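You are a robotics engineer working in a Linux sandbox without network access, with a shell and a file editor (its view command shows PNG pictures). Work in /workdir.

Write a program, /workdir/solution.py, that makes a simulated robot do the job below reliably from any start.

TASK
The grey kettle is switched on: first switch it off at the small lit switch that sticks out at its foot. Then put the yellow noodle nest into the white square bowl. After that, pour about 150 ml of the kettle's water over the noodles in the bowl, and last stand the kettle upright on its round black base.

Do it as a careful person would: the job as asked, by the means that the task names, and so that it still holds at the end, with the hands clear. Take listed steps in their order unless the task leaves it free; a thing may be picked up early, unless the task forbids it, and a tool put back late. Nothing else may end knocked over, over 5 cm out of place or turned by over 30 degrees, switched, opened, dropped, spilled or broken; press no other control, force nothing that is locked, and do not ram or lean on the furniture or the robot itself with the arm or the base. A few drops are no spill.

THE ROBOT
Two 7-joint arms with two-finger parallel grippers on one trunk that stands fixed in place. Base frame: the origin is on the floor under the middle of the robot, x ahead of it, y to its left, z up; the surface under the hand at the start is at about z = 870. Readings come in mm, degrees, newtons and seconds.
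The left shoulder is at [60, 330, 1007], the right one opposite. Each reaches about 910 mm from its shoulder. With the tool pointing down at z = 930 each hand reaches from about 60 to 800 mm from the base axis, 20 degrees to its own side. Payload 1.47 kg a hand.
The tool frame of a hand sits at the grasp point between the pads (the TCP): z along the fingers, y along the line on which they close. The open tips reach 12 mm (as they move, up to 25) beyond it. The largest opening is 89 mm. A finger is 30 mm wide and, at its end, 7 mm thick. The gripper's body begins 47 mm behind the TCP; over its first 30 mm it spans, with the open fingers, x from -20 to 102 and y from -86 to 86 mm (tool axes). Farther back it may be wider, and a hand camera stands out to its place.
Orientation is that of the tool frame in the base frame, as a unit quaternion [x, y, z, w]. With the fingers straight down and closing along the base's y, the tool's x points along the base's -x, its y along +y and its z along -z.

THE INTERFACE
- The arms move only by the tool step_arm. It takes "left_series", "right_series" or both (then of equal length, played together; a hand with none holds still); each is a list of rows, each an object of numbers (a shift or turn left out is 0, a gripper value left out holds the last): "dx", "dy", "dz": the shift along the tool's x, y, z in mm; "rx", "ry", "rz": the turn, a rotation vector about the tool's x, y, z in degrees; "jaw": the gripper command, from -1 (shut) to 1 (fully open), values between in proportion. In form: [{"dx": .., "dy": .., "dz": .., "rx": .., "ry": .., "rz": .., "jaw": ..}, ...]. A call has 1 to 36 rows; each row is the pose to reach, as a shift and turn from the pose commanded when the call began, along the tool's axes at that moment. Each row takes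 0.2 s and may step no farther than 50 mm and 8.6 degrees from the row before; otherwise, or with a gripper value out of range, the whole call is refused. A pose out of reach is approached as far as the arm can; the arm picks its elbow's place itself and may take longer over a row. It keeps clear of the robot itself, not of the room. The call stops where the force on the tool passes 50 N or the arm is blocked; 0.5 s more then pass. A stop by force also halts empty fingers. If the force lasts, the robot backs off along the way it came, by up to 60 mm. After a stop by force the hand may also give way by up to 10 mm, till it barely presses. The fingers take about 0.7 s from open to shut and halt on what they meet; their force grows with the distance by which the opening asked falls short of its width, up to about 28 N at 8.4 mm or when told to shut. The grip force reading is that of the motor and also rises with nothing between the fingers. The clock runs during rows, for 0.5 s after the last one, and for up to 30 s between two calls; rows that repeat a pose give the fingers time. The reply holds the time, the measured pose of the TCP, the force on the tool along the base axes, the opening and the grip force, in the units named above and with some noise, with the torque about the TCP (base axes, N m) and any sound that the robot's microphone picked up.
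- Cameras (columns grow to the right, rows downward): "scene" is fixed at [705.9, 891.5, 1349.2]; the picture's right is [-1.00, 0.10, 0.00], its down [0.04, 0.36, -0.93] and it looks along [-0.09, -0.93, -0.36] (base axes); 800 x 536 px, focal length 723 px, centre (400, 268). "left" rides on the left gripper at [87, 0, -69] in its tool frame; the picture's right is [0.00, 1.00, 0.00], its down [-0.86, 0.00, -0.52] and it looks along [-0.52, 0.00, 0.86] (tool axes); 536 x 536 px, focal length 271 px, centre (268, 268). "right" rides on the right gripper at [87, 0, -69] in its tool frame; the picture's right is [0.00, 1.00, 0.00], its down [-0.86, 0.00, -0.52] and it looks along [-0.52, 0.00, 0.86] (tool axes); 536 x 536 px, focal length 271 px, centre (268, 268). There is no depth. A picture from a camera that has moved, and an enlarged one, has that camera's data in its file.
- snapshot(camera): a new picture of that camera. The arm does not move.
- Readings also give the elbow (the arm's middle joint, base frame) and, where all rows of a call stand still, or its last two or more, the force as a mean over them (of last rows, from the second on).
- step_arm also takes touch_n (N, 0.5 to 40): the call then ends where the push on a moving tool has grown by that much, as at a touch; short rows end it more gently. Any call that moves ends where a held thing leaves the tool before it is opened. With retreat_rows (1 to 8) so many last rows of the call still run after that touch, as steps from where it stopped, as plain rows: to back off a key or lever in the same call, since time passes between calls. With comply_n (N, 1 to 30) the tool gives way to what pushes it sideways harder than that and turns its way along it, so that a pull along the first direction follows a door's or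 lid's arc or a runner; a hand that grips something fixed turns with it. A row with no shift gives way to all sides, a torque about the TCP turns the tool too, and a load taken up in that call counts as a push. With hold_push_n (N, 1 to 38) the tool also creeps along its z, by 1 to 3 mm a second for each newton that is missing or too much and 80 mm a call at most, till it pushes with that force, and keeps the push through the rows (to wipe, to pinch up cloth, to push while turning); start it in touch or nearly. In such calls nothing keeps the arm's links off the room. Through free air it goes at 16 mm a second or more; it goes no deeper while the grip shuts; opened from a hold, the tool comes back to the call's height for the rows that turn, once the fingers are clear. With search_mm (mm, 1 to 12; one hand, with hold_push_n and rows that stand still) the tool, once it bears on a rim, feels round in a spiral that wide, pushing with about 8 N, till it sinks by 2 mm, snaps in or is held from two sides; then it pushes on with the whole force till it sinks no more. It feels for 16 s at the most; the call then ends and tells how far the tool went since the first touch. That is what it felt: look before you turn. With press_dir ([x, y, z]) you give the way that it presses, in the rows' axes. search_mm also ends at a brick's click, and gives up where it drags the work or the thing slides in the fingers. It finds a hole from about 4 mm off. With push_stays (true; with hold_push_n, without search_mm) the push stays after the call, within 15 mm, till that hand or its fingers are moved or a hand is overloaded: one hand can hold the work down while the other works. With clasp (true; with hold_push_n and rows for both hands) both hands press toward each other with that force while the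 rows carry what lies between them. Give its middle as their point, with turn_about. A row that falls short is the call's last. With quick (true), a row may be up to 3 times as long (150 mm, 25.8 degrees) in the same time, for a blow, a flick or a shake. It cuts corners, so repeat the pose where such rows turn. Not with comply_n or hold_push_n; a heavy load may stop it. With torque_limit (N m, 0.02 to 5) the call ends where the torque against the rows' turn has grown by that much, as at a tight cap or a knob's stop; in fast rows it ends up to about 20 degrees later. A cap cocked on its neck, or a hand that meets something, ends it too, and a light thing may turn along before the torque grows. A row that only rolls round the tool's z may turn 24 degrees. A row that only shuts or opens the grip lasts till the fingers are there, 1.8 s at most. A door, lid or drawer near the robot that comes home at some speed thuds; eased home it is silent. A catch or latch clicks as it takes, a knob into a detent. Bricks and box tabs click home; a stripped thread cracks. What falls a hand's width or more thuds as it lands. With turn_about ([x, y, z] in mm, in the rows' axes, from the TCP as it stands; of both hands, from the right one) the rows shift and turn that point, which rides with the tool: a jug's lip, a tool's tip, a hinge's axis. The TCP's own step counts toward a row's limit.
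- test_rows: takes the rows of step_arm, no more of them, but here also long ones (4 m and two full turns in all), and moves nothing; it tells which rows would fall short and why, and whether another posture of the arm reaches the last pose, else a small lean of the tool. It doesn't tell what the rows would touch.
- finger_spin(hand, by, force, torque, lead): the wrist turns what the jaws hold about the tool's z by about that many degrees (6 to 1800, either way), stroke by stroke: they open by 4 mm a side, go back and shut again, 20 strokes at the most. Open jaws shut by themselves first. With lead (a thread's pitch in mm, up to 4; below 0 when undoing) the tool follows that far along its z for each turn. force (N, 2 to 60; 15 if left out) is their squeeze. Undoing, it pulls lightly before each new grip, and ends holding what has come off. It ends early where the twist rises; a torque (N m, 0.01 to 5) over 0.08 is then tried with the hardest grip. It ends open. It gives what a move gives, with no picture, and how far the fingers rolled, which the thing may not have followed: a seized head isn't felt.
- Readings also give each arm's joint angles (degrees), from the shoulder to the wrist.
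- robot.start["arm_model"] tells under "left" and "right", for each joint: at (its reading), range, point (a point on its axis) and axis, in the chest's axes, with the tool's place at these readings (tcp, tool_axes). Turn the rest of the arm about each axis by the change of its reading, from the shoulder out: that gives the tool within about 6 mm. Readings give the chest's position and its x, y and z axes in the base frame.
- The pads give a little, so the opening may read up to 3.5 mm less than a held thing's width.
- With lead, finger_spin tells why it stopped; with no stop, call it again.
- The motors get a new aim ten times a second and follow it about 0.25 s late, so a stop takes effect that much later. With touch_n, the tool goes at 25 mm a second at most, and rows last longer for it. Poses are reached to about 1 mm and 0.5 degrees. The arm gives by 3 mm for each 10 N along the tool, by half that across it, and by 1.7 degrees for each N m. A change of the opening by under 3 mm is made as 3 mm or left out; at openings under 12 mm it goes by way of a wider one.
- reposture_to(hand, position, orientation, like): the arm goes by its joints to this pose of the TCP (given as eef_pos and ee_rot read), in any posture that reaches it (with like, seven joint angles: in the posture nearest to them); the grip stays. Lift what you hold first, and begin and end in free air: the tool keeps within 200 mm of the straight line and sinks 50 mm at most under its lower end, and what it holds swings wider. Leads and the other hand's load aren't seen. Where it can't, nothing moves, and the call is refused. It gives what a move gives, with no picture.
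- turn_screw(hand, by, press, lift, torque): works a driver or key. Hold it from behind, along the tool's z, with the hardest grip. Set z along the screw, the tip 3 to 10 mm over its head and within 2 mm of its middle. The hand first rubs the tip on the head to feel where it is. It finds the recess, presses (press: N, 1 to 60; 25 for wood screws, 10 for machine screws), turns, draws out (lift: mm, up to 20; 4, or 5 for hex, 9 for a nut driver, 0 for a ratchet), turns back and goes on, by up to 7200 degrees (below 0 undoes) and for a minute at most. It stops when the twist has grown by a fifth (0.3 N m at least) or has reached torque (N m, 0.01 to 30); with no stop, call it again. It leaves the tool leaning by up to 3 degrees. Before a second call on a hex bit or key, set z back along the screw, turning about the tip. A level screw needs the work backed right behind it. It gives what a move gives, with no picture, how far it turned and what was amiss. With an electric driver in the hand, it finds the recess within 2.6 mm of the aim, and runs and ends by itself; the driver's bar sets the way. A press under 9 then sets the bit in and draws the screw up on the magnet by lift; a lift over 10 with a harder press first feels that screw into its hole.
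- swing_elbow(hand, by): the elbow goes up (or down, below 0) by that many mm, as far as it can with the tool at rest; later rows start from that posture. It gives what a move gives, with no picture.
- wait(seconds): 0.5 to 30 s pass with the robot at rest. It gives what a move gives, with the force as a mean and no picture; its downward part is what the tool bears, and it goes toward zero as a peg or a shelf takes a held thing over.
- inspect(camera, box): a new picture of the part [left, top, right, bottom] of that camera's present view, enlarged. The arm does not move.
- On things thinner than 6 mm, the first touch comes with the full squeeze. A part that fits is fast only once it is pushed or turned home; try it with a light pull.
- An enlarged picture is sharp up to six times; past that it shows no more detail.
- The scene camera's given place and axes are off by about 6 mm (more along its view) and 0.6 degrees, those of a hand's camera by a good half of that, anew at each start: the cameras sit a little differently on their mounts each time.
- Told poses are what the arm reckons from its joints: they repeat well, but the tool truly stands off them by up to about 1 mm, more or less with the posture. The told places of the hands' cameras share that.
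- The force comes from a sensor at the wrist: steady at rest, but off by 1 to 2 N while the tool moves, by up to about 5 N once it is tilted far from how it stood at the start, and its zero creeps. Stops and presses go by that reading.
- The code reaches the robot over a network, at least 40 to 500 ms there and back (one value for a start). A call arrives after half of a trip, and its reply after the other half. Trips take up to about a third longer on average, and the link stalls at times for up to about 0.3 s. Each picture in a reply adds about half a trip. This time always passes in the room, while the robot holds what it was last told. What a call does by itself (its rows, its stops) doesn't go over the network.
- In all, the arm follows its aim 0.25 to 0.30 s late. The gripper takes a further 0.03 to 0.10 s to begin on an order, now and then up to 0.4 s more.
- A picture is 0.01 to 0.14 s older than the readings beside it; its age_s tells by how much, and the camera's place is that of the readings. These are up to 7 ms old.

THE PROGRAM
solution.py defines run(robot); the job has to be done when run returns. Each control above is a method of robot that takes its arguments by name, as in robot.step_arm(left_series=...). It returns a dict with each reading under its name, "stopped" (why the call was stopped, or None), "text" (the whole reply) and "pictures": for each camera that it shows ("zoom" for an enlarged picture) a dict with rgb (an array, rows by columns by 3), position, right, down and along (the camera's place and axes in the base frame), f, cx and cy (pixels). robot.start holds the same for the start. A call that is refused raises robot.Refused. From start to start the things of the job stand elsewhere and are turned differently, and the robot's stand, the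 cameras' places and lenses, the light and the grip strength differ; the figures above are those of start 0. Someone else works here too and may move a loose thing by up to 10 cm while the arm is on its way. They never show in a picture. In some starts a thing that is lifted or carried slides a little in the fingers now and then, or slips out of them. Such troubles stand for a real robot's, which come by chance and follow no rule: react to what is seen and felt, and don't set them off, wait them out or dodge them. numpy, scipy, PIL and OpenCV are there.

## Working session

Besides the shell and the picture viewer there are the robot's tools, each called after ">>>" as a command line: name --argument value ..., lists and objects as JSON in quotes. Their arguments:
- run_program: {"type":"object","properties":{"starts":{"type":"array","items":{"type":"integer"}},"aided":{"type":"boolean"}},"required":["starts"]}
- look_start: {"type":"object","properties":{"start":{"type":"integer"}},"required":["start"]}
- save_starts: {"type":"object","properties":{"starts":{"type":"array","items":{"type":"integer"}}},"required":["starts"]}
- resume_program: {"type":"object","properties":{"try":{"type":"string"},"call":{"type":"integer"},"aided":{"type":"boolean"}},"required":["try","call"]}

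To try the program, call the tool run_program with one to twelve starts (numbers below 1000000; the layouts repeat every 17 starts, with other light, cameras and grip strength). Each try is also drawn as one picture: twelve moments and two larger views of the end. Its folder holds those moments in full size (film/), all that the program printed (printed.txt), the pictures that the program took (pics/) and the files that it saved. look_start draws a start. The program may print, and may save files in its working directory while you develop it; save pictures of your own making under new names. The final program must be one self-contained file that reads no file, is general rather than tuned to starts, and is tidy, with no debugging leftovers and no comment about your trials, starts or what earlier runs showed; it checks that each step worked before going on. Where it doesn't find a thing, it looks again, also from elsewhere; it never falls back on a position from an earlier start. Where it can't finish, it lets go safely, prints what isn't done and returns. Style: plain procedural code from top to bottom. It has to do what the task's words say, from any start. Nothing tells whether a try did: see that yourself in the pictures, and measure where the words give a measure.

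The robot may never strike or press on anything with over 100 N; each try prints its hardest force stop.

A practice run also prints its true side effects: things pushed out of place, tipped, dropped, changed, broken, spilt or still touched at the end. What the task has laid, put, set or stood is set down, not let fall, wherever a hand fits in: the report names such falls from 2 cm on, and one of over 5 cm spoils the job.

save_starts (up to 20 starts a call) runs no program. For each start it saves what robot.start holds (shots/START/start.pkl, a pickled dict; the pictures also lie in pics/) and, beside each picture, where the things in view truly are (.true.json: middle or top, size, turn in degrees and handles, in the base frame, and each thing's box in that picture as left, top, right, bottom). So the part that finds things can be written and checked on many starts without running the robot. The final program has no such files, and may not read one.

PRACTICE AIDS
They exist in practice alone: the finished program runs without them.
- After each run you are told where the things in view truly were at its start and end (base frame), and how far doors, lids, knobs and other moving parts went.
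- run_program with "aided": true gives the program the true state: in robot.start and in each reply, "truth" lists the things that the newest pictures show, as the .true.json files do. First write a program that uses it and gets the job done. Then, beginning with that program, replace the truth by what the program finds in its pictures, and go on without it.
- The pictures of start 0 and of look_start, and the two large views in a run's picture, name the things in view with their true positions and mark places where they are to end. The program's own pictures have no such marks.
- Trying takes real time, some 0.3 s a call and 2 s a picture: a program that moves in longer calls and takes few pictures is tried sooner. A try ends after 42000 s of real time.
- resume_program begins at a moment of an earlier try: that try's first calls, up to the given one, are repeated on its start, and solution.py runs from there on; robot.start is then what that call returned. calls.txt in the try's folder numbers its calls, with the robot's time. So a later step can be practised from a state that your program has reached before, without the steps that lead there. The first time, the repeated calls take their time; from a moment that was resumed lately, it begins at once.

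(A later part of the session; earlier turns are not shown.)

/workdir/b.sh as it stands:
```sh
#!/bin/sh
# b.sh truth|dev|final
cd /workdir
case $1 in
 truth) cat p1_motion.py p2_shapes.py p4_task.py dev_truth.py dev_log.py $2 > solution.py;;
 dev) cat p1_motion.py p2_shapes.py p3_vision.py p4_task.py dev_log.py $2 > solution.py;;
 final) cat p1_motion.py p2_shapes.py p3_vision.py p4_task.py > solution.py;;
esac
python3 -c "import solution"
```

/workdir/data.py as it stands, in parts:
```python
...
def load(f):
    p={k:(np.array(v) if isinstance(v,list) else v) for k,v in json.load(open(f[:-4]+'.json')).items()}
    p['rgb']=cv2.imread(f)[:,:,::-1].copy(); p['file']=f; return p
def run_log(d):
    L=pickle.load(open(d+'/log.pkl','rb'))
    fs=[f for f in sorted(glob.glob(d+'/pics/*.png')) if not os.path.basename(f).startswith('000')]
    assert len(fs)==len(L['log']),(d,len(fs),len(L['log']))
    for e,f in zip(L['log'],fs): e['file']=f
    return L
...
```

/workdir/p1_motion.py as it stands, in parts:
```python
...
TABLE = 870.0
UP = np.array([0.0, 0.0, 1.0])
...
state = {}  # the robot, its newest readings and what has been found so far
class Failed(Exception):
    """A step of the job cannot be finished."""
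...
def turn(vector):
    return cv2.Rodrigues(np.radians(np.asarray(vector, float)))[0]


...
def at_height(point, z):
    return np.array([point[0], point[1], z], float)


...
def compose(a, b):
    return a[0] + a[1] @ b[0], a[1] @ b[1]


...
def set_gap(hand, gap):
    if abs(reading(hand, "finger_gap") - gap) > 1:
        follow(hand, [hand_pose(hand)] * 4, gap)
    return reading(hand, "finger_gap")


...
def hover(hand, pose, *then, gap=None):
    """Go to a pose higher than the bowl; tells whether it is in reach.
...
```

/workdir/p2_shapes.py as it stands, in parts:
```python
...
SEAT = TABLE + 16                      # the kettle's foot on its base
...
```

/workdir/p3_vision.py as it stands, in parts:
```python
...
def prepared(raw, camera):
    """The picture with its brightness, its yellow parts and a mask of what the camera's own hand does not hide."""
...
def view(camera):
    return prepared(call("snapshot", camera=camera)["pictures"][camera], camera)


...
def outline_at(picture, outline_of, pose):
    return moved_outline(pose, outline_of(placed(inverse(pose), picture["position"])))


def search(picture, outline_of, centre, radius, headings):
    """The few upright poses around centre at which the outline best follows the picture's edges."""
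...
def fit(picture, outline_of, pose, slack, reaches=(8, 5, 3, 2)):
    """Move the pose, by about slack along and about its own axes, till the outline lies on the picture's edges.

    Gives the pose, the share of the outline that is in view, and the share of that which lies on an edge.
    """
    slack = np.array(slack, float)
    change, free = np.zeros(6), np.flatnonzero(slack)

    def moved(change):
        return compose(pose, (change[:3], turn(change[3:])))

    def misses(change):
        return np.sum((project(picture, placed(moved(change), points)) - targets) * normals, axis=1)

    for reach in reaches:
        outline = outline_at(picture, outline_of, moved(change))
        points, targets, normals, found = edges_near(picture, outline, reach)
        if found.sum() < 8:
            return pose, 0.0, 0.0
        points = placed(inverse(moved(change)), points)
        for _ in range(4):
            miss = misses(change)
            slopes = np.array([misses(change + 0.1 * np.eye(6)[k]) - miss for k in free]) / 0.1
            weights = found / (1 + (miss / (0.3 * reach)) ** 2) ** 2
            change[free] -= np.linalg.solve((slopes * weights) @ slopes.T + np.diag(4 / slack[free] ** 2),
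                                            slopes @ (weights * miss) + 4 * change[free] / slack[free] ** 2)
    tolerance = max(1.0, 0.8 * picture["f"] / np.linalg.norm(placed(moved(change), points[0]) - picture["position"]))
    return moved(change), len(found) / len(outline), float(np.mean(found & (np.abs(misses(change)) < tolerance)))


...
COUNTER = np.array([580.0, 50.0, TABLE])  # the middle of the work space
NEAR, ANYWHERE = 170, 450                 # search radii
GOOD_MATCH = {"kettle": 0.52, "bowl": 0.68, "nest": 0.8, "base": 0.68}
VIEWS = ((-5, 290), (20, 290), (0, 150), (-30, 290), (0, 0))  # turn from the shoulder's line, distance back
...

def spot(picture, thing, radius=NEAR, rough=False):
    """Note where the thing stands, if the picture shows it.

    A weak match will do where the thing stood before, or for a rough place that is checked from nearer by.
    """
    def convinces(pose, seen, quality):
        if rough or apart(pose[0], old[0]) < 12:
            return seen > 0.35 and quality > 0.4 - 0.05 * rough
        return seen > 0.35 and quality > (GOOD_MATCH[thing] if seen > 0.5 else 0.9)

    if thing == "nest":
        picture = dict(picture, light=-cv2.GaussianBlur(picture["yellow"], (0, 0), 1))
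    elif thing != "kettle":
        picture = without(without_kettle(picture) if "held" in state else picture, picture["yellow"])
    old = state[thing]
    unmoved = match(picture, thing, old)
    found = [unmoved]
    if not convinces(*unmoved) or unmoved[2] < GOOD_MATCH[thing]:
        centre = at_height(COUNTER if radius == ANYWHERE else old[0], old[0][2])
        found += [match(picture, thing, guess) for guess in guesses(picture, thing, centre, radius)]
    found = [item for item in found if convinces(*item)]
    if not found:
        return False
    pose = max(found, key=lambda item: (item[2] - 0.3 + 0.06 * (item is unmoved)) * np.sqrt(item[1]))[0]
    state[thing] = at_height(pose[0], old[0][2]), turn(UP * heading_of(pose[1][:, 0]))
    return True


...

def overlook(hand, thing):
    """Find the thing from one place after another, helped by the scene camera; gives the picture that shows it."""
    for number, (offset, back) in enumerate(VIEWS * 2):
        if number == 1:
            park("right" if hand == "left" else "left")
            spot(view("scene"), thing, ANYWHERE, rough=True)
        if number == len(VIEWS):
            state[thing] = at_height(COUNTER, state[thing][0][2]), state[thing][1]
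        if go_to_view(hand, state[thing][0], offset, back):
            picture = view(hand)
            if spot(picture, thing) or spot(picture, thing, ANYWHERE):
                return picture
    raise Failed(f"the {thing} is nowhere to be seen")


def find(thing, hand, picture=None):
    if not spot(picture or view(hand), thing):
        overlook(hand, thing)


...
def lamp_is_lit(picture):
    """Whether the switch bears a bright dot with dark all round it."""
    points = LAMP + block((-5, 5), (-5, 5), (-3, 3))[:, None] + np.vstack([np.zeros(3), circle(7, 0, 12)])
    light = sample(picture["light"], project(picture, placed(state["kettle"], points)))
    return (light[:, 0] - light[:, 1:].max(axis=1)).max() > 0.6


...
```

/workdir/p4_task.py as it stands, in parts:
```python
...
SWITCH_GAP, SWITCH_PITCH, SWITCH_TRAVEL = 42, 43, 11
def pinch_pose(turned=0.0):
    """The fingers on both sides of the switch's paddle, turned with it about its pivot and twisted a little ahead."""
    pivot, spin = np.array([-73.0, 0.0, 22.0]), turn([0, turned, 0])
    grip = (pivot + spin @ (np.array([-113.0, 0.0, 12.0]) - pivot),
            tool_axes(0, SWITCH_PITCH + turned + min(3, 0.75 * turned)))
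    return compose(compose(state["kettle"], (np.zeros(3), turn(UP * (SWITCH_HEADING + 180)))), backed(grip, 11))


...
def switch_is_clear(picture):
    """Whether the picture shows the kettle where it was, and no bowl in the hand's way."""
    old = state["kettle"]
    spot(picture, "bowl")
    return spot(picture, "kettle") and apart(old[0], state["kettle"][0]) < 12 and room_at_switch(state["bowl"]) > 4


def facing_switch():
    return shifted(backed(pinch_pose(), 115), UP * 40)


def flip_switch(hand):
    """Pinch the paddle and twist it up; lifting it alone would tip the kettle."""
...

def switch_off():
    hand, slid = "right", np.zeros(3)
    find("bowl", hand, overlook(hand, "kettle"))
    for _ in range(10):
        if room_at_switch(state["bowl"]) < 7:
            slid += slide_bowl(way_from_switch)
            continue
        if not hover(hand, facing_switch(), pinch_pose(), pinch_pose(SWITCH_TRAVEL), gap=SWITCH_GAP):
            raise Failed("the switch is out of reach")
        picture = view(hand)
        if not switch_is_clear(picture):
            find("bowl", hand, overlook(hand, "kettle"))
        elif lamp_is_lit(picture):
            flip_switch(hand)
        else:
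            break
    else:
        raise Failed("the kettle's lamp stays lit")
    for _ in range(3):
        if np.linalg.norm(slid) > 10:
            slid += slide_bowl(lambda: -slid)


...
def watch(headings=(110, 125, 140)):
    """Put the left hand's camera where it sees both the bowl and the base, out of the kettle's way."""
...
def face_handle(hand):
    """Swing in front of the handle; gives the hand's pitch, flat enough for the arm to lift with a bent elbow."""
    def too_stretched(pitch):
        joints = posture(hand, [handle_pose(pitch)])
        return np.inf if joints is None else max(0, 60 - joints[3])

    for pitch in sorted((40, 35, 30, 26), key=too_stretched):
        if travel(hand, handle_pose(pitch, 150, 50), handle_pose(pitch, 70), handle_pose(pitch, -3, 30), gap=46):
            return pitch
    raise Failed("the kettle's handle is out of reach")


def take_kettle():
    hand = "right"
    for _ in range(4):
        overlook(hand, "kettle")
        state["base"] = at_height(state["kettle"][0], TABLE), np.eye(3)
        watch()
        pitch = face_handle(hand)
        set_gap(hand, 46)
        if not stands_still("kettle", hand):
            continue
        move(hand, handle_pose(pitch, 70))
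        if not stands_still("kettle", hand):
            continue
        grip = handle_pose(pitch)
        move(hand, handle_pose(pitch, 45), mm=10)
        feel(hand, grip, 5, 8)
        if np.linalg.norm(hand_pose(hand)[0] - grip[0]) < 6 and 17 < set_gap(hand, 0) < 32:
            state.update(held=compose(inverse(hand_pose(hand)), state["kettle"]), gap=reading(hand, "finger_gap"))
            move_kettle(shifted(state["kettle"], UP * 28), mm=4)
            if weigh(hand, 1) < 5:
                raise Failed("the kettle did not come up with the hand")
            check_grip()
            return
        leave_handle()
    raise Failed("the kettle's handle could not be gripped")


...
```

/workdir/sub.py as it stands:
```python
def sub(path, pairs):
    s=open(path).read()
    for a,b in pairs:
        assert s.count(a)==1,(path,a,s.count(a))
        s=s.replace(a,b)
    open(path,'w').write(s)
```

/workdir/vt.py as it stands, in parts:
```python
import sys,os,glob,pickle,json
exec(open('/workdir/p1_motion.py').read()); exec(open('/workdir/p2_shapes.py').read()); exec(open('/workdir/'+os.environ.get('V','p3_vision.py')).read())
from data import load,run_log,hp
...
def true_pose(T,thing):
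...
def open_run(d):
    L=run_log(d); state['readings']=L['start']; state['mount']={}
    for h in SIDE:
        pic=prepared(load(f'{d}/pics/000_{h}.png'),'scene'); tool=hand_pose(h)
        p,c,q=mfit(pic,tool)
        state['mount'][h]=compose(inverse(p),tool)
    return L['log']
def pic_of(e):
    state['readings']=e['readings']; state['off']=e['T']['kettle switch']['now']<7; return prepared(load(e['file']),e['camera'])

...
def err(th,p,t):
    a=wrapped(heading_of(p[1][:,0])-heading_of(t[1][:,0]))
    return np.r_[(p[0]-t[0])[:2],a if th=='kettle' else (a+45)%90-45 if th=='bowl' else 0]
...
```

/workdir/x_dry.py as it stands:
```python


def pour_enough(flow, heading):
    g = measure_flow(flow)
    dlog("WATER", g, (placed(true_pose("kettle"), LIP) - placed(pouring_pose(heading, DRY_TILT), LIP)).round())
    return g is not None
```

```bash
cd /workdir && cat > w35.py <<'EOF'
import pickle,numpy as np,collections
np.set_printoptions(precision=2,suppress=True)
R=pickle.load(open('w33.pkl','rb'))
for N in (150,170,185):
    f=lambda n,s,q:(q*np.minimum(1,n/N)-.3)*np.sqrt(s)
    m=np.array([f(*r[3])-f(r[4][:,0],r[4][:,1],r[4][:,2]).max() for r in R])
    print(N,(m<0).sum(),(m<.04).sum(), 'true q pct',np.percentile([r[3][2]*min(1,r[3][0]/N) for r in R if r[1]!='scene'],[0,1,2,5,10,50]),'scene',np.percentile([r[3][2]*min(1,r[3][0]/N) for r in R if r[1]=='scene'],[0,5,10,50]))
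f=lambda n,s,q:(q*np.minimum(1,n/170)-.3)*np.sqrt(s)
for r in R:
    v=f(r[4][:,0],r[4][:,1],r[4][:,2]); m=f(*r[3])-v.max()
    if m<0.03 or r[3][2]*min(1,r[3][0]/170)<.52: print(r[0][5:],np.array(r[3]),r[4][v.argmax()],round(m,2))
EOF
python3 w35.py
```

```text
150 15 31 true q pct [0.34 0.39 0.49 0.55 0.59 0.72] scene [0.39 0.54 0.57 0.63]
170 11 22 true q pct [0.34 0.39 0.45 0.49 0.52 0.7 ] scene [0.34 0.48 0.53 0.61]
185 14 26 true q pct [0.33 0.37 0.41 0.45 0.49 0.66] scene [0.32 0.44 0.48 0.57]
026_start88/pics/000_scene.png [122.     1.     0.52] [165.     1.     0.44 151.39] -0.05
026_start88/pics/005_scene.png [122.     1.     0.48] [140.     1.     0.5   59.24] -0.07
026_start89/pics/069_right.png [138.     0.62   0.58] [134.     0.23   0.58 -70.32] 0.06
026_start90/pics/093_right.png [138.     0.63   0.57] [135.     0.29   0.51 -70.19] 0.07
026_start92/pics/064_right.png [139.     0.61   0.59] [136.     0.23   0.71 -70.44] 0.01
026_start93/pics/062_right.png [140.     0.59   0.6 ] [139.     0.19   0.74 -69.54] 0.01
026_start94/pics/064_right.png [140.     0.66   0.63] [139.     0.27   0.54 -69.92] 0.1
026_start98/pics/058_right.png [138.     0.6    0.61] [134.     0.22   0.63 -69.9 ] 0.06
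026_start99/pics/062_right.png [139.     0.63   0.62] [135.     0.24   0.66 -70.34] 0.06
026_start99/pics/108_left.png [151.     1.     0.59] [180.     1.     0.5  -18.81] 0.03
027_start100/pics/000_scene.png [121.     1.     0.72] [145.     1.     0.64  60.65] -0.04
027_start100/pics/005_scene.png [121.     1.     0.75] [145.     1.     0.64  60.04] -0.01
027_start100/pics/013_right.png [171.     0.51   0.38] [ 123.      0.33    0.6  -169.85] -0.02
027_start102/pics/000_scene.png [123.     1.     0.72] [137.     1.     0.64 -15.91] 0.01
027_start103/pics/000_scene.png [164.     1.     0.63] [189.     1.     0.58 109.35] 0.03
027_start104/pics/020_right.png [178.     0.75   0.39] [ 125.      0.54    0.33 -178.43] 0.12
027_start104/pics/086_right.png [162.     0.86   0.57] [ 136.      0.55    0.72 -138.99] 0.02
027_start104/pics/088_right.png [138.     0.6    0.59] [133.     0.22   0.59 -70.22] 0.07
027_start105/pics/000_scene.png [138.     1.     0.59] [121.     1.     0.71  28.83] -0.03
027_start105/pics/064_right.png [140.     0.61   0.62] [137.     0.24   0.55 -69.74] 0.09
027_start106/pics/000_scene.png [122.     1.     0.77] [137.     1.     0.7  -27.59] -0.01
027_start107/pics/090_right.png [162.     0.87   0.5 ] [ 136.      0.54    0.59 -140.19] 0.03
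027_start107/pics/092_right.png [138.     0.62   0.64] [ 116.      0.25    0.66 -130.75] 0.1
027_start108/pics/059_right.png [137.     0.64   0.64] [ 113.      0.27    0.7  -130.04] 0.09
027_start110/pics/010_right.png [193.     0.74   0.52] [193.     0.68   0.57  54.07] -0.03
027_start110/pics/064_right.png [139.     0.64   0.6 ] [139.     0.24   0.52 -69.79] 0.09
027_start111/pics/065_right.png [140.     0.62   0.61] [140.     0.21   0.73 -69.67] 0.02
028_start112/pics/094_right.png [140.     0.61   0.57] [135.     0.23   0.61 -70.91] 0.04
028_start113/pics/008_right.png [192.     0.79   0.51] [137.     0.66   0.74 172.46] -0.06
028_start114/pics/111_right.png [138.     0.63   0.6 ] [135.     0.27   0.42 -69.77] 0.13
028_start115/pics/058_right.png [139.     0.61   0.64] [136.     0.22   0.8  -70.55] 0.01
028_start116/pics/009_right.png [178.     0.76   0.34] [ 124.      0.56    0.32 -178.27] 0.09
028_start116/pics/011_right.png [174.     0.52   0.41] [ 125.      0.33    0.68 -169.68] -0.04
028_start116/pics/020_right.png [178.     0.76   0.34] [ 124.      0.55    0.37 -178.39] 0.06
028_start116/pics/063_right.png [139.     0.61   0.51] [136.     0.23   0.61 -70.59] -0.0
028_start122/pics/087_right.png [138.     0.62   0.63] [133.     0.27   0.69 -70.7 ] 0.04
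028_start124/pics/087_right.png [136.     0.68   0.61] [136.     0.3    0.71 -70.11] 0.01
```

```bash
cd /workdir && cat > w35.py <<'EOF'
import pickle,numpy as np,collections
np.set_printoptions(precision=2,suppress=True)
R=pickle.load(open('w33.pkl','rb'))
for name,f in {'n':lambda n,s,q:(q-.3)*np.sqrt(s)*n/180,'n1.5':lambda n,s,q:(q-.3)*np.sqrt(s)*(n/180)**1.5,'n2':lambda n,s,q:(q-.3)*np.sqrt(s)*(n/180)**2,'n.2':lambda n,s,q:(q-.2)*np.sqrt(s)*n/180}.items():
    for cam in ('scene','right','left'):
        m=[]
        for r in R:
            if r[1]!=cam: continue
            F=r[4]; F=F[(F[:,1]>.35)&(F[:,2]>.4)]
            if len(F): m.append(f(*r[3])-f(F[:,0],F[:,1],F[:,2]).max())
        m=np.array(m); print(name,cam,len(m),(m<0).sum(),(m<.03).sum(),np.percentile(m,[0,5,50]))
EOF
python3 w35.py
```

```text
n scene 43 4 11 [-0.06 -0.03  0.07]
n right 244 6 13 [-0.08  0.03  0.13]
n left 35 0 2 [0.01 0.04 0.12]
n1.5 scene 43 5 9 [-0.04 -0.02  0.09]
n1.5 right 244 4 6 [-0.04  0.07  0.17]
n1.5 left 35 0 1 [0.02 0.07 0.13]
n2 scene 43 8 12 [-0.05 -0.04  0.09]
n2 right 244 4 6 [-0.04  0.08  0.18]
n2 left 35 0 1 [0.01 0.07 0.11]
n.2 scene 43 5 9 [-0.05 -0.03  0.09]
n.2 right 244 4 6 [-0.04  0.06  0.16]
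n.2 left 35 0 1 [0.03 0.07 0.14]
```

```bash
cd /workdir && python3 - <<'EOF'
from sub import sub
sub('p3_vision.py', [
('''    if thing == "nest":
        picture = dict(picture, light=''','''    def merit(item):
        """A kettle with its marks turned away has fewer edges to match, and counts for that much less."""
        edges = len(outline_at(picture, kettle_outline, item[0])) if thing == "kettle" else 1
        return (item[2] - 0.3 + 0.06 * (item is unmoved)) * np.sqrt(item[1]) * edges

    if thing == "nest":
        picture = dict(picture, light='''),
('''    if not convinces(*unmoved) or unmoved[2] < GOOD_MATCH[thing]:
''','''    if rough or not convinces(*unmoved) or unmoved[2] < GOOD_MATCH[thing]:
'''),
('''    pose = max(found, key=lambda item: (item[2] - 0.3 + 0.06 * (item is unmoved)) * np.sqrt(item[1]))[0]
''','''    pose = max(found, key=merit)[0]
'''),
('''def overlook(hand, thing):
    """Find the thing from one place after another, helped by the scene camera; gives the picture that shows it."""
    for number, (offset, back) in enumerate(VIEWS * 2):
''','''def overlook(hand, thing, anew=False):
    """Find the thing from one place after another, helped by the scene camera; gives the picture that shows it.

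    To look anew is to leave out the usual first view.
    """
    for number, (offset, back) in list(enumerate(VIEWS * 2))[anew:]:
'''),
])
sub('p4_task.py', [
('''    hand, slid = "right", np.zeros(3)
    find("bowl", hand, overlook(hand, "kettle"))
''','''    hand, slid, sure = "right", np.zeros(3), False
    find("bowl", hand, overlook(hand, "kettle"))
'''),
('''        if not hover(hand, facing_switch(), pinch_pose(), pinch_pose(SWITCH_TRAVEL), gap=SWITCH_GAP):
            raise Failed("the switch is out of reach")
        picture = view(hand)
        if not switch_is_clear(picture):
            find("bowl", hand, overlook(hand, "kettle"))
        elif lamp_is_lit(picture):
            flip_switch(hand)
        else:
            break
    else:
        raise Failed("the kettle's lamp stays lit")
''','''        picture = hover(hand, facing_switch(), pinch_pose(), pinch_pose(SWITCH_TRAVEL), gap=SWITCH_GAP) and view(hand)
        if picture and not switch_is_clear(picture):
            find("bowl", hand, overlook(hand, "kettle"))
        elif picture and lamp_is_lit(picture):
            flip_switch(hand)
            sure = True
        elif picture and sure:
            break
        else:
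            find("bowl", hand, overlook(hand, "kettle", anew=True))
            sure = True
    else:
        raise Failed("the switch is out of reach, or its lamp stays lit")
'''),
('''def switch_off():
''','''def switch_off():
    """Flip the switch till its lamp is dark. A lamp that is dark from the first is believed after a second search."""
'''),
('''    """Swing in front of the handle; gives the hand's pitch, flat enough for the arm to lift with a bent elbow."""
''','''    """Swing in front of the handle; gives a pitch flat enough for the arm to lift with a bent elbow, or None."""
'''),
('''            return pitch
    raise Failed("the kettle's handle is out of reach")
''','''            return pitch
    return None
'''),
('''    for _ in range(4):
        overlook(hand, "kettle")
        state["base"] = at_height(state["kettle"][0], TABLE), np.eye(3)
        watch()
        pitch = face_handle(hand)
        set_gap(hand, 46)
''','''    for number in range(4):
        overlook(hand, "kettle", anew=number > 0)
        state["base"] = at_height(state["kettle"][0], TABLE), np.eye(3)
        watch()
        pitch = face_handle(hand)
        if pitch is None:
            continue
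        set_gap(hand, 46)
'''),
('''    raise Failed("the kettle's handle could not be gripped")
''','''    raise Failed("the kettle's handle could not be reached and gripped")
'''),
])
EOF
./b.sh dev x_dry.py; awk 'length>120 {print FILENAME":"FNR": "length}' p?_*.py
cat > w36.py <<'EOF'
exec(open('vt.py').read())
L=open_run('runs/028_start118')
e=L[0]; pic=pic_of(e); t=true_pose(e['T'],'kettle'); state.update(e['belief'])
print(spot(pic,'kettle'),err('kettle',state['kettle'],t))
# recovery from the wrong heading by the scene picture
state['kettle']=compose(t,(np.zeros(3),turn(UP*153)))
e=L[1]; pic=pic_of(e); print(spot(pic,'kettle',ANYWHERE,rough=True),err('kettle',state['kettle'],t))
# all scene pictures of the dry runs
from multiprocessing import Pool
cv2.setNumThreads(1)
def one(d):
    L=run_log(d); state['readings']=L['start']; state['mount']={}
    t=true_pose(L['log'][0]['T'],'kettle'); state['kettle']=at_height(COUNTER,SEAT),np.eye(3)
    ok=spot(prepared(load(d+'/pics/000_scene.png'),'scene'),'kettle',ANYWHERE,rough=True)
    old=[l for l in open(d+'/dev.txt') if 'SPOT' in l][0].strip()
    return d[5:],ok,err('kettle',state['kettle'],t),old[:100]
with Pool(2) as P:
    for r in P.map(one,sorted(glob.glob('runs/02[5678]_*'))):
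        if not r[1] or np.abs(r[2]).max()>22 or abs(r[2][2])>10: print(*r)
EOF
OMP_NUM_THREADS=1 python3 w36.py
```

```text
True [-0.4  4.5  0.7]
True [ -9.  -12.5  -0.2]
025_start80 True [ 1.6 13.  27. ] SPOT kettle True [862. -40.] err [ 1.6 13.  27. ] 1.00/0.08 1.00/0.85* 1.00/0.39 0.47/0.25
025_start84 True [  3.  -30.5 -12. ] SPOT kettle True [863. -82.] err [  3.  -30.5 -12. ] 1.00/0.03 1.00/0.53* 1.00/0.53 1.00/0.46
025_start85 True [-13.5   5.3 102.8] SPOT kettle True [896. -46.] err [-13.5   5.3 102.8] 1.00/0.06 1.00/0.51* 1.00/0.42 1.00/0.15
026_start88 True [-7.9 40.3 -3.9] SPOT kettle True [852. -62.] err [-7.9 40.3 -3.9] 1.00/0.07 1.00/0.45 1.00/0.44 1.00/0.57*
026_start91 True [-15.2  -1.6  96. ] SPOT kettle True [ 845. -104.] err [-15.2  -1.6  96. ] 1.00/0.04 1.00/0.51 1.00/0.51 1.00/0.61*
026_start98 True [ -3.4 -23.1  82.4] SPOT kettle True [857. -25.] err [ -3.4 -23.1  82.4] 1.00/0.10 1.00/0.54* 1.00/0.52* 1.00/0.45
027_start101 True [-26.6  51.5  -0. ] SPOT kettle True [833.  -1.] err [-26.6  51.5  -0. ] 1.00/0.09 1.00/0.49 1.00/0.60 1.00/0.66*
028_start114 True [ 6.1  2.6 44.4] SPOT kettle True [866. -49.] err [ 6.1  2.6 44.4] 1.00/0.06 1.00/0.67* 1.00/0.75* 1.00/0.47
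028_start119 True [-8.4 23.4 50.5] SPOT kettle True [902. -29.] err [-8.4 23.4 50.5] 1.00/0.07 1.00/0.49 1.00/0.67* 1.00/0.45
028_start120 True [ 24.7 -21.4   0. ] SPOT kettle True [935. -74.] err [ 24.7 -21.4   0. ] 1.00/0.06 1.00/0.62* 1.00/0.55 1.00/0.44
```

```bash
cd /workdir && python3 - <<'EOF'
from sub import sub
sub('p3_vision.py', [
('''def spot(picture, thing, radius=NEAR, rough=False):
    """Note where the thing stands, if the picture shows it.

    A weak match will do where the thing stood before, or for a rough place that is checked from nearer by.
''','''def spot(picture, thing, radius=NEAR, rough=False, thorough=False):
    """Note where the thing stands, if the picture shows it.

    A weak match will do where the thing stood before, or for a rough place that is checked from nearer by.
    A rough or thorough look searches for a better match even if the old place fits well.
'''),
('''    if rough or not convinces(*unmoved) or unmoved[2] < GOOD_MATCH[thing]:
''','''    if rough or thorough or not convinces(*unmoved) or unmoved[2] < GOOD_MATCH[thing]:
'''),
('''            if spot(picture, thing) or spot(picture, thing, ANYWHERE):
''','''            if spot(picture, thing, thorough=True) or spot(picture, thing, ANYWHERE):
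'''),
])
EOF
./b.sh dev x_dry.py
cat > w37.py <<'EOF'
# kettle in far hand views, from wrong prior headings and places
exec(open('vt.py').read())
from multiprocessing import Pool
import time
cv2.setNumThreads(1)
def one(d):
    out=[]; rng=np.random.default_rng(len(d)+int(d.split('start')[1]))
    try: L=open_run(d)
    except Exception: return out
    for e in L:
        if e['camera']!='right' or e['held'] is not None or e['who'][1]!='overlook' or e['who'][2] not in('switch_off','take_kettle'): continue
        pic=pic_of(e); t=true_pose(e['T'],'kettle')
        for k in range(4):
            state['kettle']=t if k==0 else compose(t,(np.r_[rng.normal(0,5*k,2),0],turn(UP*rng.uniform(20,340))))
            t0=time.process_time(); ok=spot(pic,'kettle',thorough=True)
            out.append((e['file'],k,ok,err('kettle',state['kettle'],t),time.process_time()-t0))
    return out
with Pool(2) as P: R=sum(P.map(one,sorted(glob.glob('runs/02[5678]_*'))),[])
print(len(R),np.mean([r[4] for r in R]),np.abs([r[3] for r in R]).max(0))
for r in R:
    if not r[2] or np.abs(r[3]).max()>7: print(*r)
EOF
time OMP_NUM_THREADS=1 python3 w37.py
```

```text
numpy/_core/fromnumeric.py:3860: RuntimeWarning: Mean of empty slice.
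  return _methods._mean(a, axis=axis, dtype=dtype,
numpy/_core/_methods.py:144: RuntimeWarning: invalid value encountered in scalar divide
  ret = ret.dtype.type(ret / rcount)
Traceback (most recent call last):
  File "/workdir/w37.py", line 19, in <module>
    print(len(R),np.mean([r[4] for r in R]),np.abs([r[3] for r in R]).max(0))
                                            ~~~~~~~~~~~~~~~~~~~~~~~~~~~~~^^^
ValueError: zero-size array to reduction operation maximum which has no identity

real	0m15.920s
user	0m30.796s
sys	0m0.435s
```

```bash
cd /workdir && sed -i "s/e\['who'\]\[1\]!='overlook' or e\['who'\]\[2\]/e['who'][2]!='overlook' or e['who'][3]/" w37.py && time OMP_NUM_THREADS=1 python3 w37.py
```

```text
380 0.5300858090342105 [4.8 5.2 2. ]
real	1m59.709s
user	3m49.698s
sys	0m5.791s
```

```bash
cd /workdir && cp p?_*.py bak/
```

```text
(no output)
```

>>> run_program --starts '[118,123,125,126,127,128,129,130,131,132,133,134]' --aided true

```text
start 118: the program ran to its end; ended at 178 s after 100 calls; force stops 0; side effects: none; picture: runs/029_start118/film.png
truly, at the start (base frame, mm): kettle switch middle [764.0, -107.0, 899.0], turned to 14.0 degrees (shut 0.0, open 14.0); noodle nest middle [274.0, 333.0, 884.0], turned 156.0 degrees; square bowl middle [528.0, -36.0, 904.0], turned 155.0 degrees; kettle middle [860.0, -84.0, 984.0], turned -90.0 degrees; kitchen scale tare button middle [484.0, 105.0, 889.0], slid to -0.0 (shut 0.0, open 2.0); dish cloth middle [332.0, -294.0, 885.0], its own corners [[401.0, -181.0, 871.0], [404.0, -330.0, 874.0], [295.0, -387.0, 872.0], [184.0, -252.0, 866.0]], 40% lying open; kitchen scale middle [570.0, 160.0, 879.0], turned -90.0 degrees
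truly, at the end (base frame, mm): kettle switch middle [765.0, -108.0, 908.0], turned to 0.0 degrees (shut 0.0, open 14.0); noodle nest middle [527.0, -33.0, 889.0], turned 96.0 degrees; square bowl middle [528.0, -36.0, 904.0], turned 155.0 degrees; kettle middle [861.0, -83.0, 984.0], turned -90.0 degrees; measuring jug middle [350.0, 635.0, 942.0], turned -90.0 degrees; dish cloth middle [332.0, -294.0, 885.0], its own corners [[401.0, -181.0, 871.0], [404.0, -330.0, 874.0], [295.0, -387.0, 872.0], [184.0, -252.0, 866.0]], 40% lying open; tongs middle [575.0, 464.0, 885.0], turned -90.0 degrees; tumbler middle [330.0, 850.0, 916.0], turned -90.0 degrees; used plate middle [562.0, 780.0, 881.0], turned -90.0 degrees
truly, parts that move: kettle switch turns from 0 (shut) to 14 (open) degrees: 14 at the start, 0 to 14 on the way, 0 at the end; kitchen scale tare button slides from 0 (shut) to 2 (open) mm: -0 at the start, -0 to -0 on the way, -0 at the end; kettle lid turns from 0 (shut) to 82 (open) degrees: -0 at the start, -0 to -0 on the way, -0 at the end; water valve turns from 0 (shut) to 90 (open) degrees: 90 at the start, 90 to 90 on the way, 90 at the end
Done.
cpu 14.9

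start 123: the program ran to its end; ended at 167 s after 98 calls; force stops 0; side effects: none; picture: runs/029_start123/film.png
truly, at the start (base frame, mm): kettle switch middle [764.0, -57.0, 899.0], turned to 14.0 degrees (shut 0.0, open 14.0); noodle nest middle [231.0, 19.0, 884.0], turned -68.0 degrees; square bowl middle [545.0, -51.0, 904.0], turned -158.0 degrees; kettle middle [860.0, -34.0, 984.0], turned -90.0 degrees; dish cloth middle [332.0, -244.0, 885.0], its own corners [[401.0, -131.0, 871.0], [404.0, -280.0, 874.0], [295.0, -337.0, 872.0], [184.0, -202.0, 866.0]], 40% lying open; kitchen scale tare button middle [484.0, 155.0, 889.0], slid to -0.0 (shut 0.0, open 2.0)
truly, at the end (base frame, mm): kettle switch middle [764.0, -56.0, 908.0], turned to 0.0 degrees (shut 0.0, open 14.0); noodle nest middle [542.0, -50.0, 889.0], turned -47.0 degrees; square bowl middle [545.0, -51.0, 904.0], turned -158.0 degrees; kettle middle [861.0, -34.0, 984.0], turned -91.0 degrees; measuring jug middle [350.0, 685.0, 942.0], turned -90.0 degrees; tongs middle [575.0, 514.0, 885.0], turned -90.0 degrees; dish cloth middle [332.0, -244.0, 885.0], its own corners [[401.0, -131.0, 871.0], [404.0, -280.0, 874.0], [295.0, -337.0, 872.0], [184.0, -202.0, 866.0]], 40% lying open
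truly, parts that move: kettle switch turns from 0 (shut) to 14 (open) degrees: 14 at the start, 0 to 14 on the way, 0 at the end; kitchen scale tare button slides from 0 (shut) to 2 (open) mm: -0 at the start, -0 to -0 on the way, -0 at the end; kettle lid turns from 0 (shut) to 82 (open) degrees: -0 at the start, -0 to -0 on the way, -0 at the end; water valve turns from 0 (shut) to 90 (open) degrees: 90 at the start, 90 to 90 on the way, 90 at the end
Done.
cpu 12.6

start 125: the program ran to its end; ended at 172 s after 88 calls; force stops 0; side effects: none; picture: runs/029_start125/film.png
truly, at the start (base frame, mm): kettle switch middle [764.0, -157.0, 899.0], turned to 14.0 degrees (shut 0.0, open 14.0); noodle nest middle [232.0, 173.0, 884.0], turned -15.0 degrees; square bowl middle [585.0, -93.0, 904.0], turned -12.0 degrees; kettle middle [860.0, -134.0, 984.0], turned -90.0 degrees; kitchen scale tare button middle [484.0, 55.0, 889.0], slid to -0.0 (shut 0.0, open 2.0); kitchen scale middle [570.0, 110.0, 879.0], turned -90.0 degrees; dish cloth middle [332.0, -344.0, 885.0], its own corners [[401.0, -231.0, 871.0], [404.0, -380.0, 874.0], [295.0, -437.0, 872.0], [184.0, -302.0, 866.0]], 40% lying open
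truly, at the end (base frame, mm): kettle switch middle [766.0, -160.0, 908.0], turned to 0.0 degrees (shut 0.0, open 14.0); noodle nest middle [582.0, -89.0, 889.0], turned -30.0 degrees; square bowl middle [585.0, -93.0, 904.0], turned -12.0 degrees; kettle middle [862.0, -136.0, 984.0], turned -90.0 degrees; measuring jug middle [350.0, 585.0, 942.0], turned -90.0 degrees; dish cloth middle [332.0, -344.0, 885.0], its own corners [[401.0, -231.0, 871.0], [404.0, -380.0, 874.0], [295.0, -437.0, 872.0], [184.0, -302.0, 866.0]], 40% lying open; tongs middle [575.0, 414.0, 885.0], turned -90.0 degrees; tumbler middle [330.0, 800.0, 916.0], turned -90.0 degrees; used plate middle [562.0, 730.0, 881.0], turned -90.0 degrees
truly, parts that move: kettle switch turns from 0 (shut) to 14 (open) degrees: 14 at the start, 0 to 14 on the way, 0 at the end; kitchen scale tare button slides from 0 (shut) to 2 (open) mm: -0 at the start, -0 to -0 on the way, -0 at the end; kettle lid turns from 0 (shut) to 82 (open) degrees: -0 at the start, -0 to -0 on the way, -0 at the end; dial turns from 0 (shut) to 355 (open) degrees: 0 at the start, 0 to 0 on the way, 0 at the end; water valve turns from 0 (shut) to 90 (open) degrees: 90 at the start, 90 to 90 on the way, 90 at the end
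Done.
cpu 13.2

start 126: the program ran to its end; ended at 184 s after 89 calls; force stops 0; side effects: none; picture: runs/029_start126/film.png
truly, at the start (base frame, mm): kettle switch middle [764.0, -107.0, 899.0], turned to 14.0 degrees (shut 0.0, open 14.0); noodle nest middle [385.0, 218.0, 884.0], turned 113.0 degrees; square bowl middle [555.0, -163.0, 904.0], turned -116.0 degrees; kettle middle [860.0, -84.0, 984.0], turned -90.0 degrees; dish cloth middle [332.0, -294.0, 885.0], its own corners [[401.0, -181.0, 871.0], [404.0, -330.0, 874.0], [295.0, -387.0, 872.0], [184.0, -252.0, 866.0]], 40% lying open; kitchen scale tare button middle [484.0, 105.0, 889.0], slid to -0.0 (shut 0.0, open 2.0)
truly, at the end (base frame, mm): kettle switch middle [765.0, -108.0, 908.0], turned to 0.0 degrees (shut 0.0, open 14.0); noodle nest middle [554.0, -161.0, 889.0], turned 61.0 degrees; square bowl middle [555.0, -163.0, 904.0], turned -116.0 degrees; kettle middle [862.0, -85.0, 984.0], turned -90.0 degrees; measuring jug middle [350.0, 635.0, 942.0], turned -90.0 degrees; dish cloth middle [332.0, -294.0, 885.0], its own corners [[401.0, -181.0, 871.0], [404.0, -330.0, 874.0], [295.0, -387.0, 872.0], [184.0, -252.0, 866.0]], 40% lying open; tongs middle [575.0, 464.0, 885.0], turned -90.0 degrees; tumbler middle [330.0, 850.0, 916.0], turned -90.0 degrees
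truly, parts that move: kettle switch turns from 0 (shut) to 14 (open) degrees: 14 at the start, 0 to 14 on the way, 0 at the end; kitchen scale tare button slides from 0 (shut) to 2 (open) mm: -0 at the start, -0 to -0 on the way, -0 at the end; kettle lid turns from 0 (shut) to 82 (open) degrees: -0 at the start, -0 to -0 on the way, -0 at the end; water valve turns from 0 (shut) to 90 (open) degrees: 90 at the start, 90 to 90 on the way, 90 at the end
Done.
cpu 13.8

start 127: the program ran to its end; ended at 203 s after 96 calls; force stops 0; side effects: none; picture: runs/029_start127/film.png
truly, at the start (base frame, mm): kettle switch middle [764.0, -7.0, 899.0], turned to 14.0 degrees (shut 0.0, open 14.0); noodle nest middle [331.0, 110.0, 884.0], turned 107.0 degrees; square bowl middle [510.0, -173.0, 904.0], turned -132.0 degrees; kettle middle [860.0, 16.0, 984.0], turned -90.0 degrees; kitchen scale tare button middle [484.0, 205.0, 889.0], slid to -0.0 (shut 0.0, open 2.0); dish cloth middle [332.0, -194.0, 885.0], its own corners [[401.0, -81.0, 871.0], [404.0, -230.0, 874.0], [295.0, -287.0, 872.0], [184.0, -152.0, 866.0]], 40% lying open; kitchen scale middle [570.0, 260.0, 879.0], turned -90.0 degrees
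truly, at the end (base frame, mm): kettle switch middle [766.0, -9.0, 908.0], turned to 0.0 degrees (shut 0.0, open 14.0); noodle nest middle [506.0, -174.0, 889.0], turned 52.0 degrees; square bowl middle [510.0, -173.0, 904.0], turned -132.0 degrees; kettle middle [862.0, 15.0, 984.0], turned -90.0 degrees; measuring jug middle [350.0, 735.0, 942.0], turned -90.0 degrees; tongs middle [575.0, 564.0, 885.0], turned -90.0 degrees; dish cloth middle [332.0, -194.0, 885.0], its own corners [[401.0, -81.0, 871.0], [404.0, -230.0, 874.0], [295.0, -287.0, 872.0], [184.0, -152.0, 866.0]], 40% lying open; kitchen scale tare button middle [484.0, 205.0, 889.0], slid to -0.0 (shut 0.0, open 2.0)
truly, parts that move: kettle switch turns from 0 (shut) to 14 (open) degrees: 14 at the start, 0 to 14 on the way, 0 at the end; kitchen scale tare button slides from 0 (shut) to 2 (open) mm: -0 at the start, -0 to -0 on the way, -0 at the end; kettle lid turns from 0 (shut) to 82 (open) degrees: -0 at the start, -0 to -0 on the way, -0 at the end; water valve turns from 0 (shut) to 90 (open) degrees: 90 at the start, 90 to 90 on the way, 90 at the end
Done.
cpu 17.8

start 128: the program ran to its end; ended at 183 s after 96 calls; force stops 0; side effects: none; picture: runs/029_start128/film.png
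truly, at the start (base frame, mm): kettle switch middle [764.0, -7.0, 899.0], turned to 14.0 degrees (shut 0.0, open 14.0); noodle nest middle [272.0, 41.0, 884.0], turned 121.0 degrees; square bowl middle [521.0, -77.0, 904.0], turned 159.0 degrees; kettle middle [860.0, 16.0, 984.0], turned -90.0 degrees; kitchen scale tare button middle [484.0, 205.0, 889.0], slid to -0.0 (shut 0.0, open 2.0); dish cloth middle [332.0, -194.0, 885.0], its own corners [[401.0, -81.0, 871.0], [404.0, -230.0, 874.0], [295.0, -287.0, 872.0], [184.0, -152.0, 866.0]], 40% lying open; kitchen scale middle [570.0, 260.0, 879.0], turned -90.0 degrees
truly, at the end (base frame, mm): kettle switch middle [766.0, -11.0, 908.0], turned to 0.0 degrees (shut 0.0, open 14.0); noodle nest middle [518.0, -74.0, 889.0], turned 108.0 degrees; square bowl middle [521.0, -77.0, 904.0], turned 159.0 degrees; kettle middle [862.0, 15.0, 984.0], turned -89.0 degrees; measuring jug middle [350.0, 735.0, 942.0], turned -90.0 degrees; tongs middle [575.0, 564.0, 885.0], turned -90.0 degrees; dish cloth middle [332.0, -194.0, 885.0], its own corners [[401.0, -81.0, 871.0], [404.0, -230.0, 874.0], [295.0, -287.0, 872.0], [184.0, -152.0, 866.0]], 40% lying open; kitchen scale tare button middle [484.0, 205.0, 889.0], slid to -0.0 (shut 0.0, open 2.0)
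truly, parts that move: kettle switch turns from 0 (shut) to 14 (open) degrees: 14 at the start, 0 to 14 on the way, 0 at the end; kitchen scale tare button slides from 0 (shut) to 2 (open) mm: -0 at the start, -0 to -0 on the way, -0 at the end; kettle lid turns from 0 (shut) to 82 (open) degrees: -0 at the start, -0 to -0 on the way, -0 at the end; water valve turns from 0 (shut) to 90 (open) degrees: 90 at the start, 90 to 90 on the way, 90 at the end
Done.
cpu 12.3

start 129: the program ran to its end; ended at 201 s after 109 calls; force stops 0; side effects: none; picture: runs/029_start129/film.png
truly, at the start (base frame, mm): kettle switch middle [764.0, -57.0, 899.0], turned to 14.0 degrees (shut 0.0, open 14.0); noodle nest middle [348.0, 64.0, 884.0], turned 148.0 degrees; square bowl middle [644.0, -59.0, 904.0], turned -62.0 degrees; kettle middle [860.0, -33.0, 984.0], turned -90.0 degrees; dish cloth middle [333.0, -244.0, 885.0], its own corners [[401.0, -131.0, 871.0], [404.0, -280.0, 874.0], [295.0, -337.0, 872.0], [184.0, -202.0, 866.0]], 40% lying open; kitchen scale tare button middle [484.0, 155.0, 889.0], slid to -0.0 (shut 0.0, open 2.0); kitchen scale middle [570.0, 210.0, 879.0], turned -90.0 degrees
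truly, at the end (base frame, mm): kettle switch middle [766.0, -61.0, 908.0], turned to 0.0 degrees (shut 0.0, open 14.0); noodle nest middle [641.0, -62.0, 889.0], turned 75.0 degrees; square bowl middle [646.0, -61.0, 904.0], turned -65.0 degrees; kettle middle [862.0, -35.0, 984.0], turned -89.0 degrees; dish cloth middle [333.0, -244.0, 885.0], its own corners [[401.0, -131.0, 871.0], [404.0, -280.0, 874.0], [295.0, -337.0, 872.0], [184.0, -202.0, 866.0]], 40% lying open
truly, parts that move: kettle switch turns from 0 (shut) to 14 (open) degrees: 14 at the start, 0 to 14 on the way, 0 at the end; kitchen scale tare button slides from 0 (shut) to 2 (open) mm: -0 at the start, -0 to -0 on the way, -0 at the end; kettle lid turns from 0 (shut) to 82 (open) degrees: -0 at the start, -0 to -0 on the way, -0 at the end; water valve turns from 0 (shut) to 90 (open) degrees: 90 at the start, 90 to 90 on the way, 90 at the end
Done.
cpu 13.7

start 130: the program ran to its end; ended at 177 s after 109 calls; force stops 0; side effects: none; picture: runs/029_start130/film.png
truly, at the start (base frame, mm): kettle switch middle [764.0, -7.0, 899.0], turned to 14.0 degrees (shut 0.0, open 14.0); noodle nest middle [383.0, 101.0, 884.0], turned 29.0 degrees; square bowl middle [503.0, -62.0, 904.0], turned 173.0 degrees; kettle middle [860.0, 16.0, 984.0], turned -90.0 degrees; dish cloth middle [332.0, -194.0, 885.0], its own corners [[401.0, -81.0, 871.0], [404.0, -230.0, 874.0], [295.0, -287.0, 872.0], [184.0, -152.0, 866.0]], 40% lying open; kitchen scale tare button middle [484.0, 205.0, 889.0], slid to -0.0 (shut 0.0, open 2.0); kitchen scale middle [570.0, 260.0, 879.0], turned -90.0 degrees
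truly, at the end (base frame, mm): kettle switch middle [763.0, -8.0, 908.0], turned to 0.0 degrees (shut 0.0, open 14.0); noodle nest middle [502.0, -60.0, 889.0], turned 13.0 degrees; square bowl middle [503.0, -62.0, 904.0], turned 173.0 degrees; kettle middle [860.0, 16.0, 984.0], turned -90.0 degrees; dish cloth middle [332.0, -194.0, 885.0], its own corners [[401.0, -81.0, 871.0], [404.0, -230.0, 874.0], [295.0, -287.0, 872.0], [184.0, -152.0, 866.0]], 40% lying open; kitchen scale tare button middle [484.0, 205.0, 889.0], slid to -0.0 (shut 0.0, open 2.0)
truly, parts that move: kettle switch turns from 0 (shut) to 14 (open) degrees: 14 at the start, 0 to 14 on the way, 0 at the end; kitchen scale tare button slides from 0 (shut) to 2 (open) mm: -0 at the start, -0 to -0 on the way, -0 at the end; kettle lid turns from 0 (shut) to 82 (open) degrees: -0 at the start, -0 to -0 on the way, -0 at the end; water valve turns from 0 (shut) to 90 (open) degrees: 90 at the start, 90 to 90 on the way, 90 at the end
Done.
cpu 15.8

start 131: the program ran to its end; ended at 200 s after 110 calls; force stops 0; side effects: none; picture: runs/029_start131/film.png
truly, at the start (base frame, mm): kettle switch middle [764.0, -107.0, 899.0], turned to 14.0 degrees (shut 0.0, open 14.0); noodle nest middle [239.0, 129.0, 884.0], turned -179.0 degrees; square bowl middle [622.0, -159.0, 904.0], turned 60.0 degrees; kettle middle [860.0, -84.0, 984.0], turned -90.0 degrees; kitchen scale tare button middle [484.0, 105.0, 889.0], slid to -0.0 (shut 0.0, open 2.0); kitchen scale middle [570.0, 160.0, 879.0], turned -90.0 degrees; dish cloth middle [332.0, -294.0, 885.0], its own corners [[401.0, -181.0, 871.0], [404.0, -330.0, 874.0], [295.0, -387.0, 872.0], [184.0, -252.0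, 866.0]], 40% lying open
truly, at the end (base frame, mm): kettle switch middle [762.0, -107.0, 908.0], turned to 0.0 degrees (shut 0.0, open 14.0); noodle nest middle [617.0, -162.0, 889.0], turned 143.0 degrees; square bowl middle [621.0, -158.0, 904.0], turned 75.0 degrees; kettle middle [859.0, -84.0, 984.0], turned -91.0 degrees; dish cloth middle [332.0, -294.0, 885.0], its own corners [[401.0, -181.0, 871.0], [404.0, -330.0, 874.0], [295.0, -387.0, 872.0], [184.0, -252.0, 866.0]], 40% lying open; tongs middle [575.0, 464.0, 885.0], turned -90.0 degrees
truly, parts that move: kettle switch turns from 0 (shut) to 14 (open) degrees: 14 at the start, 0 to 14 on the way, 0 at the end; kitchen scale tare button slides from 0 (shut) to 2 (open) mm: -0 at the start, -0 to -0 on the way, -0 at the end; kettle lid turns from 0 (shut) to 82 (open) degrees: -0 at the start, -0 to -0 on the way, -0 at the end; water valve turns from 0 (shut) to 90 (open) degrees: 90 at the start, 90 to 90 on the way, 90 at the end
Done.
cpu 13.6

start 132: the program ran to its end; ended at 180 s after 87 calls; force stops 0; side effects: none; picture: runs/029_start132/film.png
truly, at the start (base frame, mm): kettle switch middle [764.0, -57.0, 899.0], turned to 14.0 degrees (shut 0.0, open 14.0); noodle nest middle [328.0, 94.0, 884.0], turned 80.0 degrees; square bowl middle [586.0, -6.0, 904.0], turned -34.0 degrees; kettle middle [860.0, -33.0, 984.0], turned -90.0 degrees; dish cloth middle [333.0, -244.0, 885.0], its own corners [[401.0, -131.0, 871.0], [404.0, -280.0, 874.0], [295.0, -337.0, 872.0], [184.0, -202.0, 866.0]], 40% lying open; kitchen scale tare button middle [484.0, 155.0, 889.0], slid to -0.0 (shut 0.0, open 2.0)
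truly, at the end (base frame, mm): kettle switch middle [765.0, -61.0, 908.0], turned to 0.0 degrees (shut 0.0, open 14.0); noodle nest middle [583.0, -5.0, 889.0], turned 132.0 degrees; square bowl middle [586.0, -6.0, 904.0], turned -34.0 degrees; kettle middle [861.0, -35.0, 984.0], turned -89.0 degrees; measuring jug middle [350.0, 685.0, 942.0], turned -90.0 degrees; tongs middle [575.0, 514.0, 885.0], turned -90.0 degrees; dish cloth middle [333.0, -244.0, 885.0], its own corners [[401.0, -131.0, 871.0], [404.0, -280.0, 874.0], [295.0, -337.0, 872.0], [184.0, -202.0, 866.0]], 40% lying open
truly, parts that move: kettle switch turns from 0 (shut) to 14 (open) degrees: 14 at the start, 0 to 14 on the way, 0 at the end; kitchen scale tare button slides from 0 (shut) to 2 (open) mm: -0 at the start, -0 to -0 on the way, -0 at the end; kettle lid turns from 0 (shut) to 82 (open) degrees: -0 at the start, -0 to -0 on the way, -0 at the end; dial turns from 0 (shut) to 355 (open) degrees: 0 at the start, 0 to 0 on the way, 0 at the end; water valve turns from 0 (shut) to 90 (open) degrees: 90 at the start, 90 to 90 on the way, 90 at the end
Done.
cpu 12.0

start 133: the program ran to its end; ended at 162 s after 90 calls; force stops 0; side effects: none; picture: runs/029_start133/film.png
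truly, at the start (base frame, mm): kettle switch middle [764.0, -57.0, 899.0], turned to 14.0 degrees (shut 0.0, open 14.0); noodle nest middle [341.0, 151.0, 884.0], turned 164.0 degrees; square bowl middle [539.0, 48.0, 904.0], turned -90.0 degrees; kettle middle [860.0, -34.0, 984.0], turned -90.0 degrees; dish cloth middle [332.0, -244.0, 885.0], its own corners [[401.0, -131.0, 871.0], [404.0, -280.0, 874.0], [295.0, -337.0, 872.0], [184.0, -202.0, 866.0]], 40% lying open; kitchen scale tare button middle [484.0, 155.0, 889.0], slid to -0.0 (shut 0.0, open 2.0); kitchen scale middle [570.0, 210.0, 879.0], turned -90.0 degrees
truly, at the end (base frame, mm): kettle switch middle [767.0, -62.0, 908.0], turned to 0.0 degrees (shut 0.0, open 14.0); noodle nest middle [535.0, 52.0, 889.0], turned 148.0 degrees; square bowl middle [539.0, 48.0, 904.0], turned -90.0 degrees; kettle middle [864.0, -37.0, 984.0], turned -89.0 degrees; measuring jug middle [350.0, 685.0, 942.0], turned -90.0 degrees; tongs middle [575.0, 514.0, 885.0], turned -90.0 degrees; dish cloth middle [332.0, -244.0, 885.0], its own corners [[401.0, -131.0, 871.0], [404.0, -280.0, 874.0], [295.0, -337.0, 872.0], [184.0, -202.0, 866.0]], 40% lying open
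truly, parts that move: kettle switch turns from 0 (shut) to 14 (open) degrees: 14 at the start, 0 to 14 on the way, 0 at the end; kitchen scale tare button slides from 0 (shut) to 2 (open) mm: -0 at the start, -0 to -0 on the way, -0 at the end; kettle lid turns from 0 (shut) to 82 (open) degrees: -0 at the start, -0 to -0 on the way, -0 at the end; dial turns from 0 (shut) to 355 (open) degrees: 0 at the start, 0 to 0 on the way, 0 at the end; water valve turns from 0 (shut) to 90 (open) degrees: 90 at the start, 90 to 90 on the way, 90 at the end
Done.
cpu 12.6

start 134: the program ran to its end; ended at 183 s after 97 calls; force stops 0; side effects: none; picture: runs/029_start134/film.png
truly, at the start (base frame, mm): kettle switch middle [764.0, -7.0, 899.0], turned to 14.0 degrees (shut 0.0, open 14.0); noodle nest middle [543.0, 104.0, 884.0], turned 139.0 degrees; square bowl middle [519.0, -151.0, 904.0], turned 12.0 degrees; kettle middle [860.0, 16.0, 984.0], turned -90.0 degrees; kitchen scale tare button middle [484.0, 205.0, 889.0], slid to -0.0 (shut 0.0, open 2.0); dish cloth middle [332.0, -194.0, 885.0], its own corners [[401.0, -81.0, 871.0], [404.0, -230.0, 874.0], [295.0, -287.0, 872.0], [184.0, -152.0, 866.0]], 40% lying open; kitchen scale middle [570.0, 260.0, 879.0], turned -90.0 degrees
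truly, at the end (base frame, mm): kettle switch middle [763.0, -7.0, 908.0], turned to 0.0 degrees (shut 0.0, open 14.0); noodle nest middle [516.0, -158.0, 889.0], turned 154.0 degrees; square bowl middle [519.0, -151.0, 904.0], turned 12.0 degrees; kettle middle [860.0, 15.0, 984.0], turned -91.0 degrees; measuring jug middle [350.0, 735.0, 942.0], turned -90.0 degrees; tongs middle [575.0, 564.0, 885.0], turned -90.0 degrees; dish cloth middle [332.0, -194.0, 885.0], its own corners [[401.0, -81.0, 871.0], [404.0, -230.0, 874.0], [295.0, -287.0, 872.0], [184.0, -152.0, 866.0]], 40% lying open; kitchen scale tare button middle [484.0, 205.0, 889.0], slid to -0.0 (shut 0.0, open 2.0)
truly, parts that move: kettle switch turns from 0 (shut) to 14 (open) degrees: 14 at the start, 0 to 14 on the way, 0 at the end; kitchen scale tare button slides from 0 (shut) to 2 (open) mm: -0 at the start, -0 to -0 on the way, -0 at the end; kettle lid turns from 0 (shut) to 82 (open) degrees: -0 at the start, -0 to -0 on the way, -0 at the end; water valve turns from 0 (shut) to 90 (open) degrees: 90 at the start, 90 to 90 on the way, 90 at the end
Done.
cpu 15.8
```

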